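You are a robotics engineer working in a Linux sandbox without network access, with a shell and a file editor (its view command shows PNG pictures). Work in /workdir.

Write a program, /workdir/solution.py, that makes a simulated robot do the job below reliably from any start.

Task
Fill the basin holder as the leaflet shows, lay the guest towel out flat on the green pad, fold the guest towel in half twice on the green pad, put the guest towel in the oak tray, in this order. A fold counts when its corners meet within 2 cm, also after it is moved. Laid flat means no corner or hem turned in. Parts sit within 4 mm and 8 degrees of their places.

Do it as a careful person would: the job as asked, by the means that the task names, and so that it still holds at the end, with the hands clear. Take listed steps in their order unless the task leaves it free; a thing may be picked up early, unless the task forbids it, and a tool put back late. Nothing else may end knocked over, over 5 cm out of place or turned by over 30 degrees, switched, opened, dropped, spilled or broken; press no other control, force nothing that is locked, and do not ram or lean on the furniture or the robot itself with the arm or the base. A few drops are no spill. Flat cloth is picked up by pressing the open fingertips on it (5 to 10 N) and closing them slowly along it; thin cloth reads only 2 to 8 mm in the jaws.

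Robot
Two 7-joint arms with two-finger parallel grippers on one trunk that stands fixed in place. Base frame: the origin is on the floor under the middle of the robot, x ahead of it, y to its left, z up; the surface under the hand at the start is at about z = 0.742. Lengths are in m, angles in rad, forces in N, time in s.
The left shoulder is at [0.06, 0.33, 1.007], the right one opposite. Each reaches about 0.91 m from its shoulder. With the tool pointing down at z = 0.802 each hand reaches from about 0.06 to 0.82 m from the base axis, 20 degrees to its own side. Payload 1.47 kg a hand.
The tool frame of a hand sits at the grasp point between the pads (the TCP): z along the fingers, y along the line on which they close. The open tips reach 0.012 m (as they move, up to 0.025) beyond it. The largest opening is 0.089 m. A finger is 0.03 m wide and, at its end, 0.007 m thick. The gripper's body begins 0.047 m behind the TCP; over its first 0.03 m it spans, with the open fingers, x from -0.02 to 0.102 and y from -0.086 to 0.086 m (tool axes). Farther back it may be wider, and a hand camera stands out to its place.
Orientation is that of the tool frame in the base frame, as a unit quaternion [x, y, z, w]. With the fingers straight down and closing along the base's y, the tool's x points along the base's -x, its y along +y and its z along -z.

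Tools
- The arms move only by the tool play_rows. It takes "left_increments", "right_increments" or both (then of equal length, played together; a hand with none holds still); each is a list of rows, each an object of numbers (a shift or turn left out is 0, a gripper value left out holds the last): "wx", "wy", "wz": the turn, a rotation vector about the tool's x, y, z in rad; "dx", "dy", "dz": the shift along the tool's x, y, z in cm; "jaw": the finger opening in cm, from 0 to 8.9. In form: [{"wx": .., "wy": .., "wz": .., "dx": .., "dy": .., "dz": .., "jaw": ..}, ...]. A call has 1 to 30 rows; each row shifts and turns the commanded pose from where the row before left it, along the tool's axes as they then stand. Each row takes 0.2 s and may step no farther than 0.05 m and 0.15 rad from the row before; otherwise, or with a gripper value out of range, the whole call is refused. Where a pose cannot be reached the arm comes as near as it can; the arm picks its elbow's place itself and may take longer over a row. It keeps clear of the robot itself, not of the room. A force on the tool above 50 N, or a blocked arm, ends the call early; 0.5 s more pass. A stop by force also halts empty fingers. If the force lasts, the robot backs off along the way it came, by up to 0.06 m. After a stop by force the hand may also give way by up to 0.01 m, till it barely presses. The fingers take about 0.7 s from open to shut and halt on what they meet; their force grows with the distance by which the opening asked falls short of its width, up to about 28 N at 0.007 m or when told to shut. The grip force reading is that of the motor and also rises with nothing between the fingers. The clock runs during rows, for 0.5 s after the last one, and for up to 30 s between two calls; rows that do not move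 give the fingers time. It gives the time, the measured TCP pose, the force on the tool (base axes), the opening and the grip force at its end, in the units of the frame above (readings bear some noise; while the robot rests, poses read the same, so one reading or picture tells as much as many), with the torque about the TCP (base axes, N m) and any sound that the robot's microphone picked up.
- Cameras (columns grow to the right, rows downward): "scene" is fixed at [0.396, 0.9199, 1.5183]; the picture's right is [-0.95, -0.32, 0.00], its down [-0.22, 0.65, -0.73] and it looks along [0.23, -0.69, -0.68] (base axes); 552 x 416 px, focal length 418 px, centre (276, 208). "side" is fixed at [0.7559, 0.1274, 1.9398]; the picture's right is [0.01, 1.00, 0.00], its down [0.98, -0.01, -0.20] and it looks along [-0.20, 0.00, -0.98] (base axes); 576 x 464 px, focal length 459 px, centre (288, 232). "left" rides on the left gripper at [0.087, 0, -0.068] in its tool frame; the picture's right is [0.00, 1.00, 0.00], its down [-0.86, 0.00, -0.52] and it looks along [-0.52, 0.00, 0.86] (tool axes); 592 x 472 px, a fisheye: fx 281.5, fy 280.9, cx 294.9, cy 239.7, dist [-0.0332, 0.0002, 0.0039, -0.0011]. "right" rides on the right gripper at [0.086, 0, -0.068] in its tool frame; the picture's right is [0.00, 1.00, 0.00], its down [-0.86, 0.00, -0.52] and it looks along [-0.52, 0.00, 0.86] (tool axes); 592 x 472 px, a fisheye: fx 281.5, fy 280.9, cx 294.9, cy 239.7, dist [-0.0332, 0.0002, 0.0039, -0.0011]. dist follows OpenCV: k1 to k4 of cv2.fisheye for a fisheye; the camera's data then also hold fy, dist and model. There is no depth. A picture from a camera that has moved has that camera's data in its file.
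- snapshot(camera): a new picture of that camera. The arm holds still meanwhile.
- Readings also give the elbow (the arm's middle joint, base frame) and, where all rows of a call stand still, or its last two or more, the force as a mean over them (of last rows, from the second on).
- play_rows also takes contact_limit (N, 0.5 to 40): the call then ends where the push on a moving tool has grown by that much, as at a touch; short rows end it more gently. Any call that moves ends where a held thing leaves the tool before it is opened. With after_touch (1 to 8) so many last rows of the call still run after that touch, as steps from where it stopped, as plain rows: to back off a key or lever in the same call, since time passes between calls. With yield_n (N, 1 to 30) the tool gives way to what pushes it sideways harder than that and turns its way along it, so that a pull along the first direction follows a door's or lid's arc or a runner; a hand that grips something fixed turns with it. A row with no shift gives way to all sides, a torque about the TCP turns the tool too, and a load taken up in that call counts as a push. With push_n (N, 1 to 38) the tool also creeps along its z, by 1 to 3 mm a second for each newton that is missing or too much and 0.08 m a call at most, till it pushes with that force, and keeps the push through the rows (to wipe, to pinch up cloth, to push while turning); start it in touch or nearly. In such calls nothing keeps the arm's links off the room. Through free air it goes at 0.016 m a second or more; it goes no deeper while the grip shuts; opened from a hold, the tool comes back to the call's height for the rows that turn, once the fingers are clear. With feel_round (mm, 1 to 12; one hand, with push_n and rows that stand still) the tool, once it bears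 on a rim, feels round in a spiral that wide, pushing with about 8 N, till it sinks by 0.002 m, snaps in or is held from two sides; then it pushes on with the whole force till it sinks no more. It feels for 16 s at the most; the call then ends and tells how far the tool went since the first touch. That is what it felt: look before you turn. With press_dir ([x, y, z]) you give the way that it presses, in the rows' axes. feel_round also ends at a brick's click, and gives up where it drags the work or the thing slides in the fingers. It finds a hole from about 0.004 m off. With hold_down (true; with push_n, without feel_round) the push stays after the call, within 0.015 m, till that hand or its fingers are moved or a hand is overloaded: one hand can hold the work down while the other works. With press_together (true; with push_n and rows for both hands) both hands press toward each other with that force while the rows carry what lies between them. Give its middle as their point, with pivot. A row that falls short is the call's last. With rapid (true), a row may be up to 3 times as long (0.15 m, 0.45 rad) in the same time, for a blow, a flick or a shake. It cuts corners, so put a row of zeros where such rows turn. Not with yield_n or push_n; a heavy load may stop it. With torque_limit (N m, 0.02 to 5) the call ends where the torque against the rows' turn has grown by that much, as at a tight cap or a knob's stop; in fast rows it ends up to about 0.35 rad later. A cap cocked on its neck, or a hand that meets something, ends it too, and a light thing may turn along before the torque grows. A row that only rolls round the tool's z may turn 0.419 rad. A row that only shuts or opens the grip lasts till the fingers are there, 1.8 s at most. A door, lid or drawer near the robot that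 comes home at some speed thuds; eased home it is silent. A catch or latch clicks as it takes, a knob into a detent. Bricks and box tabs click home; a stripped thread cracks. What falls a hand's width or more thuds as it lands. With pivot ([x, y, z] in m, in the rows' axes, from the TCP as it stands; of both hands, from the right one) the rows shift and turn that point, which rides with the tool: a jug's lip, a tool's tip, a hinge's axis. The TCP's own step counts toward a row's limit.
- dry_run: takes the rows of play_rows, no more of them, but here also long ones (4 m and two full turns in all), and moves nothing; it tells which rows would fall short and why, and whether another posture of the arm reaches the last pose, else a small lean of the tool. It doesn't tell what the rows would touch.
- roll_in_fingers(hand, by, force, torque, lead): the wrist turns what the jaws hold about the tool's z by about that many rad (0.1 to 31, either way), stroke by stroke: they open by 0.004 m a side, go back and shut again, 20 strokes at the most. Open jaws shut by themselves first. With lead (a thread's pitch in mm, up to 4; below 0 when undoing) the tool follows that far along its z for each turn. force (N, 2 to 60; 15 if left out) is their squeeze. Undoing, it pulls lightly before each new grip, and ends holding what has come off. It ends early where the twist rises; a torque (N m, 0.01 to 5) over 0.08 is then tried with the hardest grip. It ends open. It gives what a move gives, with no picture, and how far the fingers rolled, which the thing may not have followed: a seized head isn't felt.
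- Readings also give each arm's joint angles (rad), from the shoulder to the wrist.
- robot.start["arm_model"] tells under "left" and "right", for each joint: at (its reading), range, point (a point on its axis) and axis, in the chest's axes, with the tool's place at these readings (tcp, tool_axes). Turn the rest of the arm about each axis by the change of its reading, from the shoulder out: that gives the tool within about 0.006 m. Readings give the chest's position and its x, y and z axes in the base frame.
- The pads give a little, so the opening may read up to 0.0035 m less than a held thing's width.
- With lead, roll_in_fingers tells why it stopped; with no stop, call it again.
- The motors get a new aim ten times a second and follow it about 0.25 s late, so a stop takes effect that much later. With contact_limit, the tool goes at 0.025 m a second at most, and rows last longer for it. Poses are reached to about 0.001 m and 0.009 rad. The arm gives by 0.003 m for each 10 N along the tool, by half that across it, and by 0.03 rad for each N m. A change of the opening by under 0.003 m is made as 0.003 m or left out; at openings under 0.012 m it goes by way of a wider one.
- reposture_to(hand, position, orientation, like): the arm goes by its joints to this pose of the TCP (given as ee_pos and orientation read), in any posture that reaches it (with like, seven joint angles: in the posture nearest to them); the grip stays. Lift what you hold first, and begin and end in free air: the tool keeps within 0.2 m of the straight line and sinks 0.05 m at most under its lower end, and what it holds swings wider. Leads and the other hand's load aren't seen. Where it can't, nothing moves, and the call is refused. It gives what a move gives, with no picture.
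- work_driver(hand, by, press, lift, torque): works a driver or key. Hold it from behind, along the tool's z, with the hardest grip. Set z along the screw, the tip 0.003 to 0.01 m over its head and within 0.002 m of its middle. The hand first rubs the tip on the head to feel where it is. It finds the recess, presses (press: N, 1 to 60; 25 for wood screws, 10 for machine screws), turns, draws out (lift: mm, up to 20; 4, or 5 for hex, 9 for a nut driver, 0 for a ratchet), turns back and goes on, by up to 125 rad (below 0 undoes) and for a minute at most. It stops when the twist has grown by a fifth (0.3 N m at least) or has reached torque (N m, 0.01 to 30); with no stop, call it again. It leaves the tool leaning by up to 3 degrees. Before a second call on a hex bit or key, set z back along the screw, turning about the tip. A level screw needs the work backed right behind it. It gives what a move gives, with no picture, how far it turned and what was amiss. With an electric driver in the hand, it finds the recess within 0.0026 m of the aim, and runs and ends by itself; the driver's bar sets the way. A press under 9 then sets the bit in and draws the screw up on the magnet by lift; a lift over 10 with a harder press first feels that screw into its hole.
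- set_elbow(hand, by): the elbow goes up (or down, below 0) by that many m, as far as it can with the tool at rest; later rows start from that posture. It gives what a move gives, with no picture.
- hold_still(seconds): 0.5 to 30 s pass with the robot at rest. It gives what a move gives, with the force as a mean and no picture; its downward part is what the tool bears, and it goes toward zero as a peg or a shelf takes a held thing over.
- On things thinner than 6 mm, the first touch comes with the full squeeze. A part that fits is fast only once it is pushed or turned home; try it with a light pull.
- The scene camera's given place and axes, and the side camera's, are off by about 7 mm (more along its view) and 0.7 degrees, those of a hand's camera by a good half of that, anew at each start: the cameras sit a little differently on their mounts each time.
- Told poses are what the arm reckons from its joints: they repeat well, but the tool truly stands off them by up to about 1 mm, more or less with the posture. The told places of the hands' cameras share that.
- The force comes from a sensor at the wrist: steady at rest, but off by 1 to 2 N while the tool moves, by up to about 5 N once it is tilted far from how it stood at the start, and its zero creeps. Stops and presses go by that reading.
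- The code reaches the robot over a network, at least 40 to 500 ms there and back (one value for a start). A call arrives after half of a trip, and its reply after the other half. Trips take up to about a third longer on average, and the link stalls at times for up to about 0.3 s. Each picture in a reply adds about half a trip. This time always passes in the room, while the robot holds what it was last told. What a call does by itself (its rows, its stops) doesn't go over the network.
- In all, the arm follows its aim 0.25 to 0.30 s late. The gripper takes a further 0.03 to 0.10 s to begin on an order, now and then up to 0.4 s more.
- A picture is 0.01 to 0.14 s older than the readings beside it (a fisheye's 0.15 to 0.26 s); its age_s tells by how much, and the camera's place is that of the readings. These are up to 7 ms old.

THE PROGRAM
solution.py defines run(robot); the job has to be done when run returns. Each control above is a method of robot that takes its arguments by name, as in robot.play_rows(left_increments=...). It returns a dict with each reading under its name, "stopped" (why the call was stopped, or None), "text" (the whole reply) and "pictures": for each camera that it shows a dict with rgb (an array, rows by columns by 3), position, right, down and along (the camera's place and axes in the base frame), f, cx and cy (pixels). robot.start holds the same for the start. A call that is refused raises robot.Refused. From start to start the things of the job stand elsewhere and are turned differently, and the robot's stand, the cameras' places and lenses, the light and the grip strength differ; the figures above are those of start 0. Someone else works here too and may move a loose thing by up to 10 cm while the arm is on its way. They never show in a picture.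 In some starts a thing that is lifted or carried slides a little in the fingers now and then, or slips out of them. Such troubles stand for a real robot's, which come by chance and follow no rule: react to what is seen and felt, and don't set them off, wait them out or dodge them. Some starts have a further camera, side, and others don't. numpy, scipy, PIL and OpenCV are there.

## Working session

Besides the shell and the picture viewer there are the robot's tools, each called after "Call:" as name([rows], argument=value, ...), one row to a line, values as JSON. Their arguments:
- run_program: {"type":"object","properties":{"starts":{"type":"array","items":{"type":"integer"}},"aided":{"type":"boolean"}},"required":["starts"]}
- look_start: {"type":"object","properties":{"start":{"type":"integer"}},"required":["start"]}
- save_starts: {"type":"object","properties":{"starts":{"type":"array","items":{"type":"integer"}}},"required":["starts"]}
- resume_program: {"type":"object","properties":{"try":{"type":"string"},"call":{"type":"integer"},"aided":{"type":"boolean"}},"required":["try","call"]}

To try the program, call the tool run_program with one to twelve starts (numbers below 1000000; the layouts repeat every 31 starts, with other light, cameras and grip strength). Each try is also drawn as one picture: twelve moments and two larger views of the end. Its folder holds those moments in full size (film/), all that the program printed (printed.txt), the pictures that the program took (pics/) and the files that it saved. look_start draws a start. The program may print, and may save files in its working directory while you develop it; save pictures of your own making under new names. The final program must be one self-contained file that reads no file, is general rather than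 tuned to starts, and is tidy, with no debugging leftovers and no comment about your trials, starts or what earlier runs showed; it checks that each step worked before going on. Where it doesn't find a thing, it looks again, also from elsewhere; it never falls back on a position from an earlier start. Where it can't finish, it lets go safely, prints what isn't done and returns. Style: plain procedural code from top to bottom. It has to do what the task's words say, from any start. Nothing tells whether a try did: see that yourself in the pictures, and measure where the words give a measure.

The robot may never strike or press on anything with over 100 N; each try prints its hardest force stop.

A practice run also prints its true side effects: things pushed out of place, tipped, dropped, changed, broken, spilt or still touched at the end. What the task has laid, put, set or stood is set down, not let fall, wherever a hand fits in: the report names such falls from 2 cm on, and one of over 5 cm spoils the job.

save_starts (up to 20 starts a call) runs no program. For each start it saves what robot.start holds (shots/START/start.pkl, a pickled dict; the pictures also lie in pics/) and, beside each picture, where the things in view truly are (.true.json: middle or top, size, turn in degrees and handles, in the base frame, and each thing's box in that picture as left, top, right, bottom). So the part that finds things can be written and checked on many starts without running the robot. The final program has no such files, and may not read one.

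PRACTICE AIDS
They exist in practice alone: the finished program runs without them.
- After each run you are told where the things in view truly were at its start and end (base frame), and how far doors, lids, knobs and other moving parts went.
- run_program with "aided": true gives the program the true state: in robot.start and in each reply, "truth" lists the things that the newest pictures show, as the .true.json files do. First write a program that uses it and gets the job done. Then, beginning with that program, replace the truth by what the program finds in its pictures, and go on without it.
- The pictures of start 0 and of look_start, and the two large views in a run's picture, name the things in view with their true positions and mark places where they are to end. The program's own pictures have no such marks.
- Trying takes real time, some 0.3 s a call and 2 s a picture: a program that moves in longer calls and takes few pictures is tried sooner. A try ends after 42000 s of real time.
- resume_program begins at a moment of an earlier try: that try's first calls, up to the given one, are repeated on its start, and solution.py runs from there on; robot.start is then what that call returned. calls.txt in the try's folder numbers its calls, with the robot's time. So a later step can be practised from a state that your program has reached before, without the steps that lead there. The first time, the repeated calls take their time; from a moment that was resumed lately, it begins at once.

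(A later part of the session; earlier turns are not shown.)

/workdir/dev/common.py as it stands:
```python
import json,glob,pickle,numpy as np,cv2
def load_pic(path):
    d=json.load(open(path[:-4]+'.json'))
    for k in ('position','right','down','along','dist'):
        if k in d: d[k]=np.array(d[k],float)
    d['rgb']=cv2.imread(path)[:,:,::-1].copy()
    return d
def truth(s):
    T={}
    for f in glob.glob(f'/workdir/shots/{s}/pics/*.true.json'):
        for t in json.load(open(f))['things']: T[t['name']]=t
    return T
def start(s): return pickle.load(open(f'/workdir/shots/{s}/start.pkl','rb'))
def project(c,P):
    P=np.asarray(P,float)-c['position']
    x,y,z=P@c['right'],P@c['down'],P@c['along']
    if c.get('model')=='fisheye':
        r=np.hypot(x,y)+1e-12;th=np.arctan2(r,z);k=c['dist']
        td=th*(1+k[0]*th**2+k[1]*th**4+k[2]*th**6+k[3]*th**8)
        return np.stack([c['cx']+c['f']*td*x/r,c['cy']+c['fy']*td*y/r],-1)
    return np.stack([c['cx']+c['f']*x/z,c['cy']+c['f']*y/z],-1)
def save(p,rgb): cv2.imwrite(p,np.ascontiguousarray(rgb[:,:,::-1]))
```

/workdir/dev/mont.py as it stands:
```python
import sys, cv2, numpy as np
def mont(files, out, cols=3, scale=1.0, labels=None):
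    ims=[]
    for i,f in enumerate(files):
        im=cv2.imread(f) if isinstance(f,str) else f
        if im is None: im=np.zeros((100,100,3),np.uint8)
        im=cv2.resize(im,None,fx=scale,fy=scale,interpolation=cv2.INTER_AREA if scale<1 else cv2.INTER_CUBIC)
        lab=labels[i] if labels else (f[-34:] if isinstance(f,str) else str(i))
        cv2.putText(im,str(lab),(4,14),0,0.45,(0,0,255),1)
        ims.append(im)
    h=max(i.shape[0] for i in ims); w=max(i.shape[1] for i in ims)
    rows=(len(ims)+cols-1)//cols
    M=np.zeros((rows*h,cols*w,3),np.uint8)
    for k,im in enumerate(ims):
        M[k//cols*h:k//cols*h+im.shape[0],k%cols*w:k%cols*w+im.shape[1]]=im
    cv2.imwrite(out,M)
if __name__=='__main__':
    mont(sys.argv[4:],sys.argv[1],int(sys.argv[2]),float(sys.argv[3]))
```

```bash
cd /workdir; cat > dev/maps.sh <<'E'
#!/bin/bash
# maps.sh run [scale] [pattern]: one row per start
python3 - "$@" <<'P'
import sys,glob,cv2,numpy as np
sys.path.insert(0,'/workdir/dev')
from mont import mont
run=sys.argv[1]; sc=float(sys.argv[2]) if len(sys.argv)>2 else .5; pat=sys.argv[3] if len(sys.argv)>3 else 'map'
ds=sorted(glob.glob(f'/workdir/runs/{run}*'),key=lambda d:int(d.split('start')[-1].split('_')[0]))
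rows=[sorted(glob.glob(d+f'/**/d*_{pat}.png',recursive=True)) for d in ds]
n=min(max(map(len,rows)),int(sys.argv[4]) if len(sys.argv)>4 else 10)
fs=[];ls=[]
for d,r in zip(ds,rows):
    r=r[-n:] if len(r)>n else r
    for i in range(n):
        fs.append(r[i] if i<len(r) else np.zeros((10,10,3),np.uint8)); ls.append(d.split('start')[-1]+' '+r[i].split('/')[-1][:4] if i<len(r) else '')
mont(fs,'/workdir/v/a.png',n,sc,ls)
P
E
chmod +x dev/maps.sh; ls runs/007_start2; dev/maps.sh 007 0.5; cut -c1-230 runs/007_start2/log.txt
```

```text
calls.txt
d011_map.png
d020_map.png
d029_map.png
d044_map.png
d054_map.png
d067_map.png
film
film.png
log.txt
pics
printed.txt
solution.py
[12/27 c8] calibrated [626.8, -50.1, -0.1, -1.9, -0.3, -0.2, -9.9, -5.5, 3.8, 1.7, -3.9, 2.9, -5.1, 5.6, -1.6, 1716.5] [37, 196, 151, 162, 105, 107] 0.24537416013279412
[12/27 c8] pad [ 0.627 -0.05  -0.   ] {'name': 'green pad', 'top': [0.628, -0.05, 0.742], 'size': [0.5, 0.44], 'yaw': -90.0}
[14/32 c11] seen l[0.57, 0.15, 0.98] F[0.1, 0.1, -0.2] o88.7 r[0.57, -0.27, 0.979] F[0.1, 0.6, 0.3] o88.7
[14/32 c11]       T [[.475,-.03,.745],[.566,-.099,.745],[.742,-.119,.745],[.503,-.047,.793]] 0.26 0.797 
[14/32 c11] rectangle [ 0.619 -0.057] [-0.848  0.529] 0.26466038823127747 0.17721623182296753 0.6154946092374303 0.028867999999999998
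[14/32 c11] long edge 0.2 None
[14/32 c11] tip [ 0.739 -0.114] 0.7140667637121902 [ 0.696 -0.092]
[22/58 c14] above r[0.695, -0.092, 0.777] F[0.0, 0.1, 0.7] o40.3
[22/58 c14]       T [[.475,-.03,.745],[.566,-.099,.745],[.742,-.118,.745],[.503,-.048,.792]] 0.25 0.797 
[25/86 c15] shut r[0.697, -0.096, 0.774] F[-2.4, -4.6, 7.4] o7.6
[25/86 c15]       T [[.475,-.031,.745],[.566,-.099,.745],[.746,-.114,.75],[.505,-.051,.793]] 0.25 0.795 
[34/168 c18] strip l[0.49, 0.24, 1.0] F[-0.1, 0.2, -0.3] o88.7 r[0.538, -0.437, 0.924] F[0.5, 0.0, -0.2] o5.9
[34/168 c18]       T [[.471,-.024,.745],[.489,-.187,.745],[.549,-.485,.881],[.486,-.376,.749]] 0.39 0.922 
[35/192 c20] seen l[0.54, 0.1, 0.979] F[0.3, 0.2, -0.3] o88.7 r[0.538, -0.438, 0.924] F[0.8, 0.2, -0.5] o5.9
[35/192 c20]       T [[.471,-.024,.745],[.489,-.187,.745],[.549,-.485,.881],[.486,-.377,.749]] 0.39 0.922 
[35/192 c20] tail [ 0.469 -0.024] 1.5307619285271987 [ 0.49  -0.062]
[39/233 c22] above l[0.489, -0.062, 0.779] F[-0.3, 0.0, -0.2] o39.6
[39/233 c22]       T [[.471,-.024,.745],[.489,-.187,.745],[.548,-.485,.881],[.486,-.377,.749]] 0.39 0.922 
[42/276 c23] shut l[0.49, -0.064, 0.77] F[-0.9, 0.3, 6.9] o4.0
[42/276 c23]       T [[.47,-.023,.745],[.489,-.187,.745],[.548,-.485,.881],[.486,-.377,.749]] 0.37 0.922 
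[46/321 c25] diagonal 0.422 l[0.703, 0.092, 1.002] F[-0.5, -0.5, -0.1] o4.0 r[0.703, -0.316, 1.002] F[0.7, 0.2, 0.0] o5.9
[46/321 c25]       T [[.715,.136,.974],[.725,.007,.761],[.713,-.363,.959],[.704,-.248,.807]] 0.23 1.0 
[48/357 c26] W l[0.439, 0.092, 0.79] F[0.3, -0.2, -0.4] o4.0 r[0.442, -0.313, 0.794] F[2.7, 1.0, 7.9] o5.9
[48/357 c26]       T [[.443,.137,.76],[.657,.011,.745],[.456,-.363,.781],[.589,-.246,.745]] 0.52 0.792 
[52/396 c29] seen l[0.569, 0.102, 0.975] F[0.0, 0.3, 0.0] o87.7 r[0.441, -0.312, 0.794] F[1.8, 1.6, 8.1] o5.9
[52/396 c29]       T [[.435,.135,.745],[.658,.011,.745],[.455,-.363,.781],[.589,-.246,.745]] 0.53 0.792 
[52/396 c29] side [0.658 0.01 ] 1.6287640933644605 [0.626 0.008]
[55/432 c31] above l[0.625, 0.01, 0.773] F[-0.2, 0.0, -0.1] o40.0
[55/432 c31]       T [[.435,.135,.745],[.658,.011,.745],[.454,-.363,.781],[.589,-.246,.745]] 0.53 0.792 
[58/471 c32] shut l[0.626, 0.009, 0.772] F[-2.6, 1.2, 7.2] o4.3
[58/471 c32]       T [[.437,.136,.745],[.647,.015,.745],[.454,-.362,.781],[.589,-.246,.745]] 0.54 0.792 
[63/525 c35] hung 0.382 of 0.378 l[0.38, 0.143, 1.021] F[-0.1, -1.0, -0.3] o4.3 r[0.378, -0.237, 1.018] F[0.6, 1.1, -0.3] o5.9
[63/525 c35]       T [[.407,.146,.767],[.388,.157,.978],[.381,-.275,.971],[.317,-.234,.837]] 0.15 1.017 
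[66/562 c36]    ! play_rows stopped in row 12 (right hand): the force on the tool passed its limit at 60 N (the readings are from after the stop); the commanded pose is now the m
[66/562 c36] TROUBLE a move was cut short: stopped in row 12 (right hand): the force on the tool passed its limit at 60 N (the readings are from after the stop); the commanded pose is now the measured one
[66/562 c36] trouble l[0.657, 0.144, 0.774] F[1.3, -0.7, 3.1] o4.3 r[0.654, -0.235, 0.773] F[1.3, 1.2, 3.3] o5.9
[66/562 c36]       T [[.435,.158,.745],[.644,.154,.744],[.641,-.276,.75],[.479,-.27,.755]] 0.79 0.774 
[71/617 c38]    ! play_rows stopped in row 2 (left hand): the force on the tool changed by as much as was asked; the commanded pose now lies on the row's line, as far along as th
[76/674 c40]    ! play_rows stopped in row 2 (right hand): the force on the tool changed by as much as was asked; the commanded pose now lies on the row's line, as far along as t
[82/710 c44] seen l[0.572, 0.148, 0.981] F[0.0, 0.1, -0.3] o88.4 r[0.57, -0.271, 0.979] F[0.8, 1.1, 0.6] o88.0
[82/710 c44]       T [[.435,.158,.745],[.556,.087,.757],[.566,-.237,.745],[.479,-.269,.756]] 0.64 0.789 
[82/710 c44] rectangle [ 0.544 -0.057] [0. 1.] 0.42506617307662964 0.23600000143051147 0.7408218369783665 0.074316
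[82/710 c44] long edge 0.9882223256787541 (-1, [(array([0.434, 0.159]), np.float64(1.51)), (array([ 0.477, -0.273]), np.float64(1.57))])
[82/710 c44] insets {'left': (np.float64(0.016977301987778356), np.float64(0.028580483949126885)), 'right': (np.float64(0.016832603261017917), np.float64(0.02897567607514798))}
[86/720 c46] above l[0.463, 0.14, 0.779] F[-0.1, -0.1, -0.2] o40.3 r[0.499, -0.249, 0.777] F[0.3, 0.1, 0.1] o40.0
[86/720 c46]       T [[.435,.158,.745],[.556,.087,.757],[.566,-.237,.745],[.479,-.271,.75]] 0.64 0.789 
[94/820 c47] shut l[0.463, 0.139, 0.771] F[-0.5, 0.5, 7.8] o8.5 r[0.501, -0.248, 0.77] F[-0.7, -0.4, 6.3] o0.0
[94/820 c47]       T [[.44,.158,.744],[.549,.087,.758],[.571,-.241,.745],[.484,-.27,.75]] 0.62 0.791 
[95/831 c48]    ! play_rows stopped in row 2 (right hand): the held thing left the tool; the commanded pose is now the measured one
[95/831 c48] TROUBLE a move was cut short: stopped in row 2 (right hand): the held thing left the tool; the commanded pose is now the measured one
[95/831 c48] trouble l[0.462, 0.14, 0.796] F[0.0, -0.3, -0.6] o7.9 r[0.499, -0.249, 0.796] F[0.2, 0.0, 0.2] o0.0
[95/831 c48]       T [[.439,.156,.762],[.545,.088,.759],[.571,-.241,.745],[.478,-.269,.754]] 0.61 0.791 
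[100/881 c50]    ! play_rows stopped in row 2 (left hand): the force on the tool changed by as much as was asked; the commanded pose now lies on the row's line, as far along as th
[103/913 c54] seen l[0.569, 0.15, 0.979] F[0.1, 0.3, -0.1] o87.7 r[0.57, -0.27, 0.981] F[0.5, 0.8, 0.3] o87.7
[103/913 c54]       T [[.43,.128,.745],[.523,.05,.764],[.571,-.241,.745],[.478,-.269,.754]] 0.6 0.791 
[103/913 c54] rectangle [ 0.546 -0.065] [-0.043  0.999] 0.4005463123321533 0.23558355867862701 0.7511064369644731 0.070876
[103/913 c54] long edge 0.32370578529883776 (-1, [(array([0.424, 0.127]), np.float64(1.08)), (array([ 0.476, -0.272]), np.float64(1.56))])
[103/913 c54] insets {'left': (np.float64(0.03224866803976162), np.float64(0.019919419171615174)), 'right': (np.float64(0.015807289891081964), np.float64(0.02839929043972319))}
[106/930 c56] above l[0.454, 0.101, 0.78] F[2.5, -0.3, 5.3] o40.3 r[0.5, -0.25, 0.778] F[0.5, 0.2, 0.1] o39.6
[106/930 c56]       T [[.434,.134,.747],[.523,.05,.764],[.571,-.241,.745],[.478,-.27,.751]] 0.6 0.791 
[110/982 c57] shut l[0.452, 0.103, 0.772] F[0.7, 1.3, 6.7] o4.0 r[0.503, -0.248, 0.771] F[1.5, 2.5, 6.2] o4.3
[110/982 c57]       T [[.453,.146,.752],[.522,.05,.764],[.571,-.242,.749],[.489,-.268,.745]] 0.61 0.787 
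[116/1045 c60]    ! play_rows stopped in row 4 (right hand): the force on the tool changed by as much as was asked; the commanded pose now lies on the row's line, as far along as t
[116/1045 c60] taut l[0.76, 0.118, 1.022] F[0.0, -2.0, -0.3] o3.6 r[0.76, -0.257, 1.02] F[0.2, 2.5, 0.1] o4.3
[116/1045 c60]       T [[.777,.162,.996],[.81,.108,.775],[.741,-.271,.77],[.759,-.266,.975]] 0.15 1.006 
[116/1052 c61] hung 0.371 of 0.382 l[0.76, 0.116, 1.022] F[0.0, -1.2, -0.5] o3.6 r[0.761, -0.256, 1.021] F[0.0, 1.3, 0.3] o4.3
[116/1052 c61]       T [[.777,.16,.995],[.806,.125,.776],[.743,-.275,.77],[.759,-.266,.976]] 0.16 1.007 
[119/1089 c62] laid l[0.477, 0.119, 0.774] F[3.9, -2.4, 3.9] o3.6 r[0.477, -0.253, 0.774] F[4.0, 2.1, 3.6] o4.3
[119/1089 c62]       T [[.482,.166,.745],[.706,.144,.745],[.704,-.281,.745],[.462,-.262,.745]] 0.89 0.764 
[121/1104 c63] opened l[0.455, 0.12, 0.772] F[2.2, -0.8, 1.7] o44.5 r[0.454, -0.254, 0.77] F[1.2, 0.0, 1.0] o43.6
[121/1104 c63]       T [[.47,.167,.749],[.703,.144,.745],[.701,-.281,.745],[.452,-.262,.745]] 0.89 0.762 
[124/1122 c67] seen l[0.571, 0.149, 0.978] F[0.4, 0.3, -0.2] o88.0 r[0.571, -0.271, 0.98] F[0.3, 0.8, 0.2] o88.4
[124/1122 c67]       T [[.455,.159,.749],[.702,.144,.745],[.701,-.281,.745],[.444,-.259,.745]] 0.9 0.762 
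[124/1122 c67] rectangle [ 0.583 -0.061] [0.008 1.   ] 0.4357016384601593 0.27367615699768066 0.8900283164820285 0.106128
```

View /workdir/v/a.png

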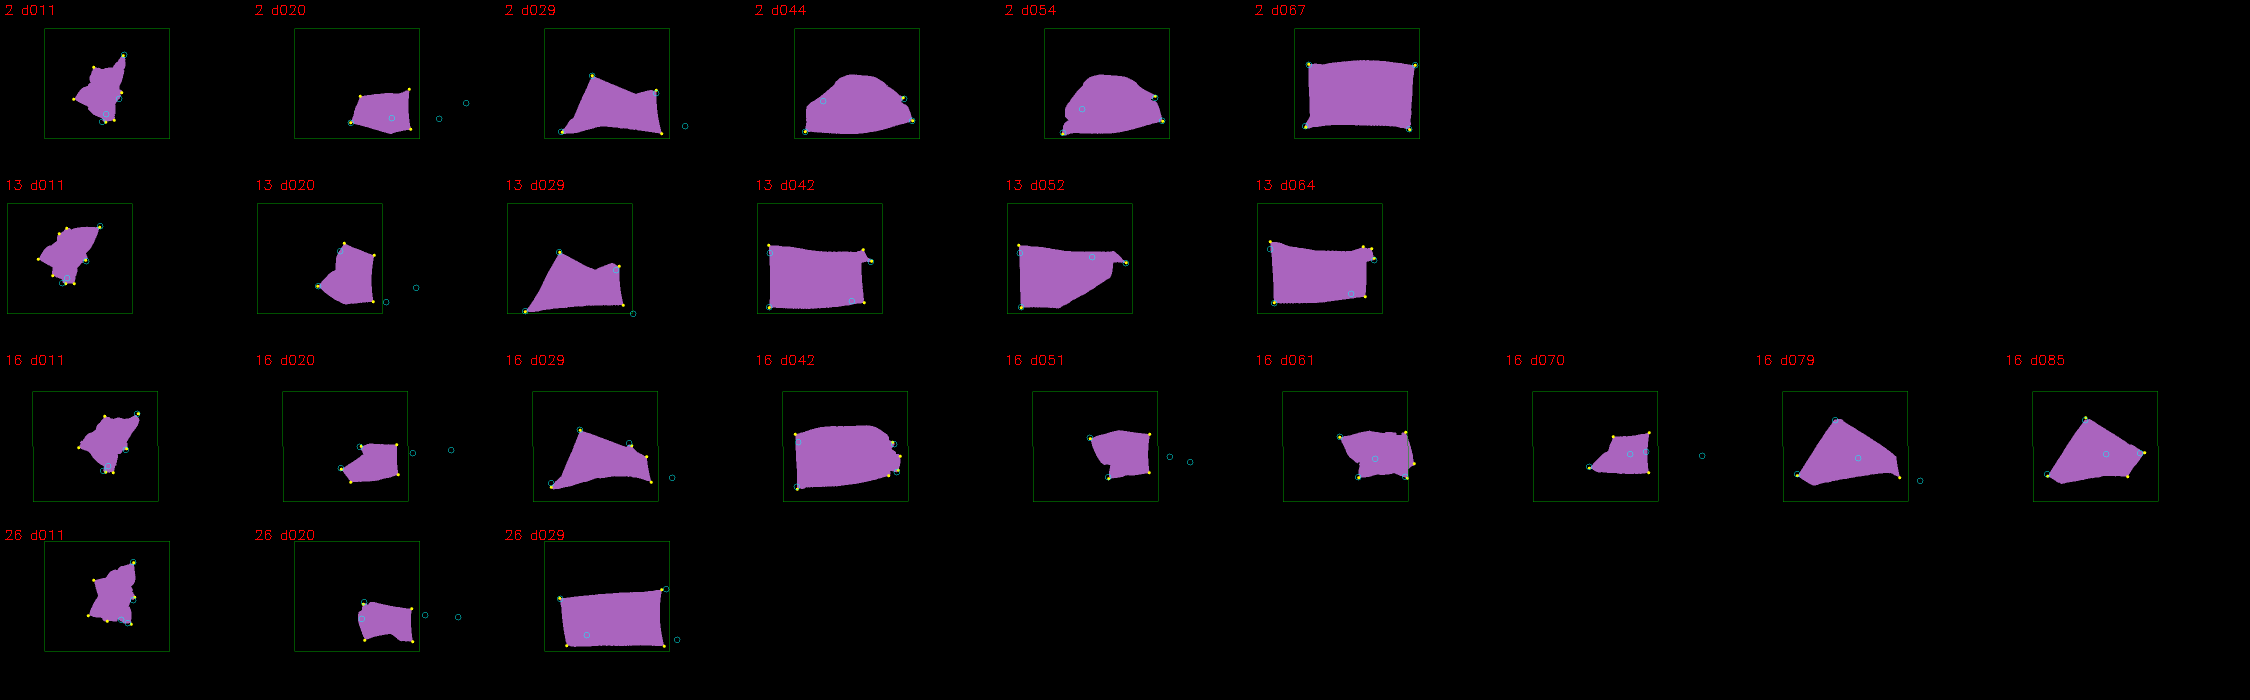

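```bash
cd /workdir; cat > dev/lg.sh <<'E'
#!/bin/bash
# lg.sh rundir [from] [to]: compact log
python3 - "$@" <<'P'
import sys,re
L=open(f'/workdir/runs/{sys.argv[1]}/log.txt').read().split('\n')
a=int(sys.argv[2]) if len(sys.argv)>2 else 0; b=int(sys.argv[3]) if len(sys.argv)>3 else 9999
skip=False;out=[]
for l in L:
    m=re.match(r'\[(\d+)/(\d+) c(\d+)\] (.*)',l)
    if not m:
        if l and out and not skip: out[-1]+=' '+l.strip()[:150]
        continue
    if not a<=int(m[3])<=b: skip=True; continue
    t=m[4].replace('np.float64','').replace('array','').replace(', ',',').replace('0.','.')
    t=re.sub(r'(\.\d{3})\d+',r'\1',t)
    if t.strip().startswith('T '):
        if not skip: out[-1]+=' '+t.strip()
        continue
    skip=t.startswith(('above','opened')) 
    if t.startswith('seen'): t='seen'
    if not skip: out.append(f'{m[1]}s c{m[3]} '+t.strip()[:170])
print('\n'.join(out))
P
E
chmod +x dev/lg.sh; dev/lg.sh 007_start13 29; echo; dev/lg.sh 007_start16 29 45; echo;  dev/lg.sh 007_start26 11; ls runs/007_start13/pics/*.png runs/007_start2/pics/*.png| xargs -n1 basename | tr '\n' ' '
```

```text
59s c29 seen T [[.417,.277,.753],[.651,.142,.745],[.407,-.153,.752],[.58,-.087,.745]] .51 .782
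59s c29 side [.652 .14 ] 1.633 [.618 .14 ]
66s c32 shut l[.616,.141,.771] F[-2.9,.9,7.1] o4.7 T [[.439,.278,.753],[.639,.15,.744],[.407,-.153,.752],[.58,-.087,.745]] .51 .782
72s c35 ! play_rows stopped in row 3 (left hand): the force on the tool changed by as much as was asked; the commanded pose now lies on the row's line,as far along as th
72s c35 taut l[.381,.287,1.018] F[.1,-2.2,-.4] o4.4 r[.38,-.082,1.019] F[.2,2.1,-.5] o3.6 T [[.382,.3,.766],[.387,.304,.975],[.35,-.076,.993],[.359,.003,.802]] .1 1.01
74s c36 hung .365 of .374 l[.38,.286,1.019] F[.2,-1.4,-.4] o4.4 r[.38,-.08,1.019] F[.1,1.5,-.6] o3.6 T [[.377,.301,.766],[.386,.302,.975],[.35,-.074,.994],[.357,.003,.801]] .1 1.01
77s c37 laid l[.66,.286,.772] F[.3,-1.8,4.9] o4.7 r[.659,-.078,.776] F[-8.1,1.7,11.3] o3.9 T [[.432,.301,.747],[.649,.3,.743],[.639,-.078,.763],[.453,-.033,.75]] .71 .774
85s c42 seen T [[.432,.301,.747],[.648,.3,.745],[.614,-.104,.778],[.456,-.028,.75]] .72 .791
85s c42 rectangle [.547 .102] [.038 .999] .408 .248 .853 .086
85s c42 long edge .776 (-1,[(([.43 ,.302]),(1.54)),(([ .449,-.078]),(1.6))])
85s c42 insets {'left': ((.016),(.028)),'right': ((.018),(.027))}
93s c45 shut l[.46,.283,.77] F[-1.8,.0,7.9] o.0 r[.477,-.056,.774] F[2.0,.7,6.9] o9.6 T [[.436,.3,.745],[.648,.3,.745],[.608,-.11,.773],[.465,-.025,.753]] .71 .793
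94s c46 ! play_rows stopped in row 2 (left hand): the held thing left the tool; the commanded pose is now the measured one
94s c46 TROUBLE a move was cut short: stopped in row 2 (left hand): the held thing left the tool; the commanded pose is now the measured one
94s c46 trouble l[.458,.284,.796] F[.1,.0,-.2] o.0 r[.474,-.056,.799] F[.2,.6,-.1] o9.1 T [[.432,.299,.746],[.648,.3,.745],[.608,-.122,.756],[.463,-.025,.779]] .72 .792
98s c48 ! play_rows stopped in row 2 (right hand): the force on the tool changed by as much as was asked; the commanded pose now lies on the row's line,as far along as t
103s c52 seen T [[.432,.294,.748],[.648,.3,.745],[.609,-.124,.753],[.633,.01,.762]] .63 .786
103s c52 rectangle [.551 .092] [.022 1.   ] .425 .246 .712 .074
103s c52 long edge .211 (1,[(([ .609,-.127]),(.75)),(([.68 ,.304]),(1.47))])
103s c52 insets {'right': ((.045),(.029)),'left': ((.019),(.026))}
110s c55 shut r[.619,-.071,.778] F[-1.2,2.8,6.3] o8.1 l[.654,.286,.772] F[-.5,.3,6.8] o9.1 T [[.442,.301,.747],[.654,.298,.744],[.606,-.123,.756],[.633,.013,.762]] .61 .781
116s c58 hung .369 of .365 l[.38,.287,1.021] F[-.1,-.7,-.2] o9.1 r[.381,-.083,1.019] F[.2,1.1,-.6] o6.8 T [[.376,.286,.789],[.38,.299,.994],[.375,-.118,.955],[.317,-.038,.828]] .14 1.011
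120s c59 laid l[.659,.287,.772] F[-1.3,-.1,14.8] o9.6 r[.66,-.082,.776] F[-13.3,-1.6,19.9] o9.1 T [[.447,.283,.748],[.658,.298,.745],[.62,-.119,.745],[.487,-.029,.751]] .66 .77
124s c64 seen T [[.449,.283,.748],[.664,.298,.745],[.621,-.119,.745],[.486,-.027,.751]] .68 .782
124s c64 rectangle [.566 .092] [.025 1.   ] .413 .243 .804 .080

64s c29 seen T [[.429,.175,.764],[.642,.061,.747],[.45,-.31,.783],[.588,-.138,.745]] .48 .785
64s c29 side [.639 .058] 1.663 [.61  .052]
71s c32 shut l[.612,.052,.77] F[2.0,-1.4,6.4] o9.9 T [[.447,.178,.764],[.639,.062,.745],[.45,-.31,.783],[.588,-.139,.745]] .47 .785
76s c35 hung .385 of .381 l[.378,.187,1.023] F[.4,-1.3,-.2] o4.0 r[.379,-.196,1.023] F[.0,1.4,-.6] o4.8 T [[.397,.189,.761],[.386,.198,.973],[.398,-.229,.992],[.364,-.216,.813]] .14 1.012
80s c36 ! play_rows stopped in row 13 (left hand): the held thing left the tool; the commanded pose is now the measured one
80s c36 TROUBLE a move was cut short: stopped in row 13 (left hand): the held thing left the tool; the commanded pose is now the measured one
80s c36 trouble l[.663,.193,.768] F[.2,-.4,3.0] o.0 r[.664,-.195,.775] F[-2.0,.2,3.4] o4.8 T [[.414,.192,.745],[.626,.2,.745],[.67,-.215,.744],[.471,-.207,.751]] .81 .764
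85s c38 ! play_rows stopped in row 2 (right hand): the force on the tool changed by as much as was asked; the commanded pose now lies on the row's line,as far along as t
92s c42 seen T [[.414,.192,.745],[.592,.187,.748],[.585,-.197,.768],[.472,-.208,.751]] .74 .78
92s c42 rectangle [ .54  -.011] [-.075  .997] .418 .240 .870 .087
92s c42 long edge .2 None
92s c42 tip [ .536 -.223] 2.236 [ .526 -.198]

14s c11 seen T [[.568,-.132,.745],[.661,-.153,.751],[.811,-.154,.747],[.582,-.107,.798]] .27 .8
14s c11 rectangle [ .694 -.077] [-.99   .139] .243 .168 .748 .030
14s c11 long edge .2 None
14s c11 tip [ .811 -.156] 1.384 [ .774 -.132]
23s c15 shut r[.785,-.126,.774] F[-.1,1.8,7.4] o7.2 T [[.568,-.132,.745],[.661,-.153,.751],[.811,-.143,.746],[.582,-.107,.798]] .26 .799
32s c18 strip l[.536,.239,.999] F[.3,.0,.0] o88.8 r[.584,-.442,.925] F[.0,.2,-.1] o3.6 T [[.651,-.077,.746],[.586,-.068,.76],[.591,-.455,.879],[.6,-.321,.757]] .36 .911
34s c20 seen T [[.651,-.077,.746],[.586,-.068,.76],[.592,-.454,.879],[.6,-.321,.757]] .36 .91
34s c20 tail [ .5  -.08] 1.601 [ .536 -.098]
43s c23 shut l[.535,-.098,.773] F[-.2,2.2,7.2] o4.3 T [[.651,-.077,.746],[.573,-.08,.761],[.591,-.454,.878],[.6,-.321,.757]] .34 .91
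48s c25 diagonal .429 l[.751,.086,1.002] F[.1,-3.9,-.3] o4.3 r[.75,-.323,.999] F[.0,3.6,-.2] o3.6 T [[.781,.131,.795],[.794,.054,.968],[.765,-.333,.952],[.779,-.286,.753]] .14 1.004
50s c26 W l[.486,.086,.793] F[.1,-5.6,.2] o4.3 r[.488,-.324,.792] F[2.1,6.4,2.7] o3.2 T [[.669,.139,.751],[.52,.053,.752],[.504,-.329,.745],[.705,-.286,.745]] .77 .79
56s c29 seen T [[.666,.138,.749],[.519,.032,.75],[.502,-.331,.745],[.705,-.286,.745]] .75 .778
56s c29 side [.667 .139] 1.533 [.642 .12 ]
63s c32 shut l[.642,.119,.77] F[-1.5,.2,6.6] o.0 T [[.663,.138,.746],[.519,.032,.75],[.502,-.331,.745],[.705,-.286,.745]] .74 .778
65s c33 ! play_rows stopped in row 2 (left hand): the held thing left the tool; the commanded pose is now the measured one
65s c33 TROUBLE a move was cut short: stopped in row 2 (left hand): the held thing left the tool; the commanded pose is now the measured one
65s c33 trouble l[.641,.12,.796] F[-.2,.0,-.2] o.0 r[.488,-.326,.793] F[-.1,.6,.6] o3.2 T [[.666,.136,.752],[.519,.032,.75],[.503,-.331,.745],[.705,-.286,.745]] .74 .778
70s c35 ! play_rows stopped in row 2 (right hand): the force on the tool changed by as much as was asked; the commanded pose now lies on the row's line,as far along as t
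75s c37 ! play_rows right hand out of reach,approached as far as the arm can: row 17 (row 17: joint 7 at its end (1 is at the shoulder); short by .004 m and .105 rad)
75s c37 TROUBLE a move was cut short: out of reach
75s c37 trouble l[.627,.136,.934] F[.2,-.3,.2] o87.6 r[.616,-.242,.944] F[.2,-.5,.0] o88.1 T [[.666,.136,.752],[.519,.032,.75],[.643,-.203,.75],[.704,-.286,.745]] .62 .787
77s c39 ! play_rows right hand out of reach,approached as far as the arm can: row 1 (row 1: joint 7 at its end (1 is at the shoulder); short by .006 m and .14 rad)
77s c39 TROUBLE a move was cut short: out of reach
77s c39 trouble l[.626,.137,.94] F[-.4,.1,.1] o87.6 r[.616,-.242,.944] F[.4,-.5,-.2] o88.3 T [[.666,.136,.752],[.519,.032,.75],[.643,-.203,.75],[.704,-.286,.745]] .62 .787
80s c41 ! play_rows right hand out of reach,approached as far as the arm can: row 1 (row 1: joint 7 at its end (1 is at the shoulder); short by .006 m and .14 rad)
000_left.png 000_right.png 000_scene.png 000_side.png 005_left.png 006_right.png 009_left.png 010_right.png 012_left.png 013_right.png 025_left.png 037_left.png 054_left.png 055_right.png 066_left.png 067_right.png 081_left.png 082_right.png 000_left.png 000_right.png 000_scene.png 000_side.png 005_left.png 006_right.png 008_left.png 009_right.png 012_left.png 013_right.png 025_left.png 036_left.png 055_left.png 056_right.png 067_left.png 068_right.png 083_left.png 084_right.png 
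```

```bash
cd /workdir; python3 - <<'E'
import sys; sys.path.insert(0,'dev')
from common import *
from mont import mont
ims=[]
for f in ['007_start2/pics/083_left','007_start2/pics/084_right','007_start13/pics/055_right','007_start2/pics/056_right']:
    c=load_pic(f'runs/{f}.png'); y0=0.1 if '13' in f else -0.05
    g=np.moveaxis(np.mgrid[0.76:0.38:-0.0007,y0+.26:y0-.29:-0.0007],0,-1); P=np.concatenate([g,np.full(g.shape[:2]+(1,),.747)],-1)
    im=cv2.remap(c['rgb'],project(c,P).astype(np.float32),None,cv2.INTER_CUBIC); ims.append(np.clip((im[...,::-1].astype(float)-50)*1.7,0,255).astype(np.uint8))
mont(ims,'v/a.png',2,1)
E
```

```text
(no output)
```

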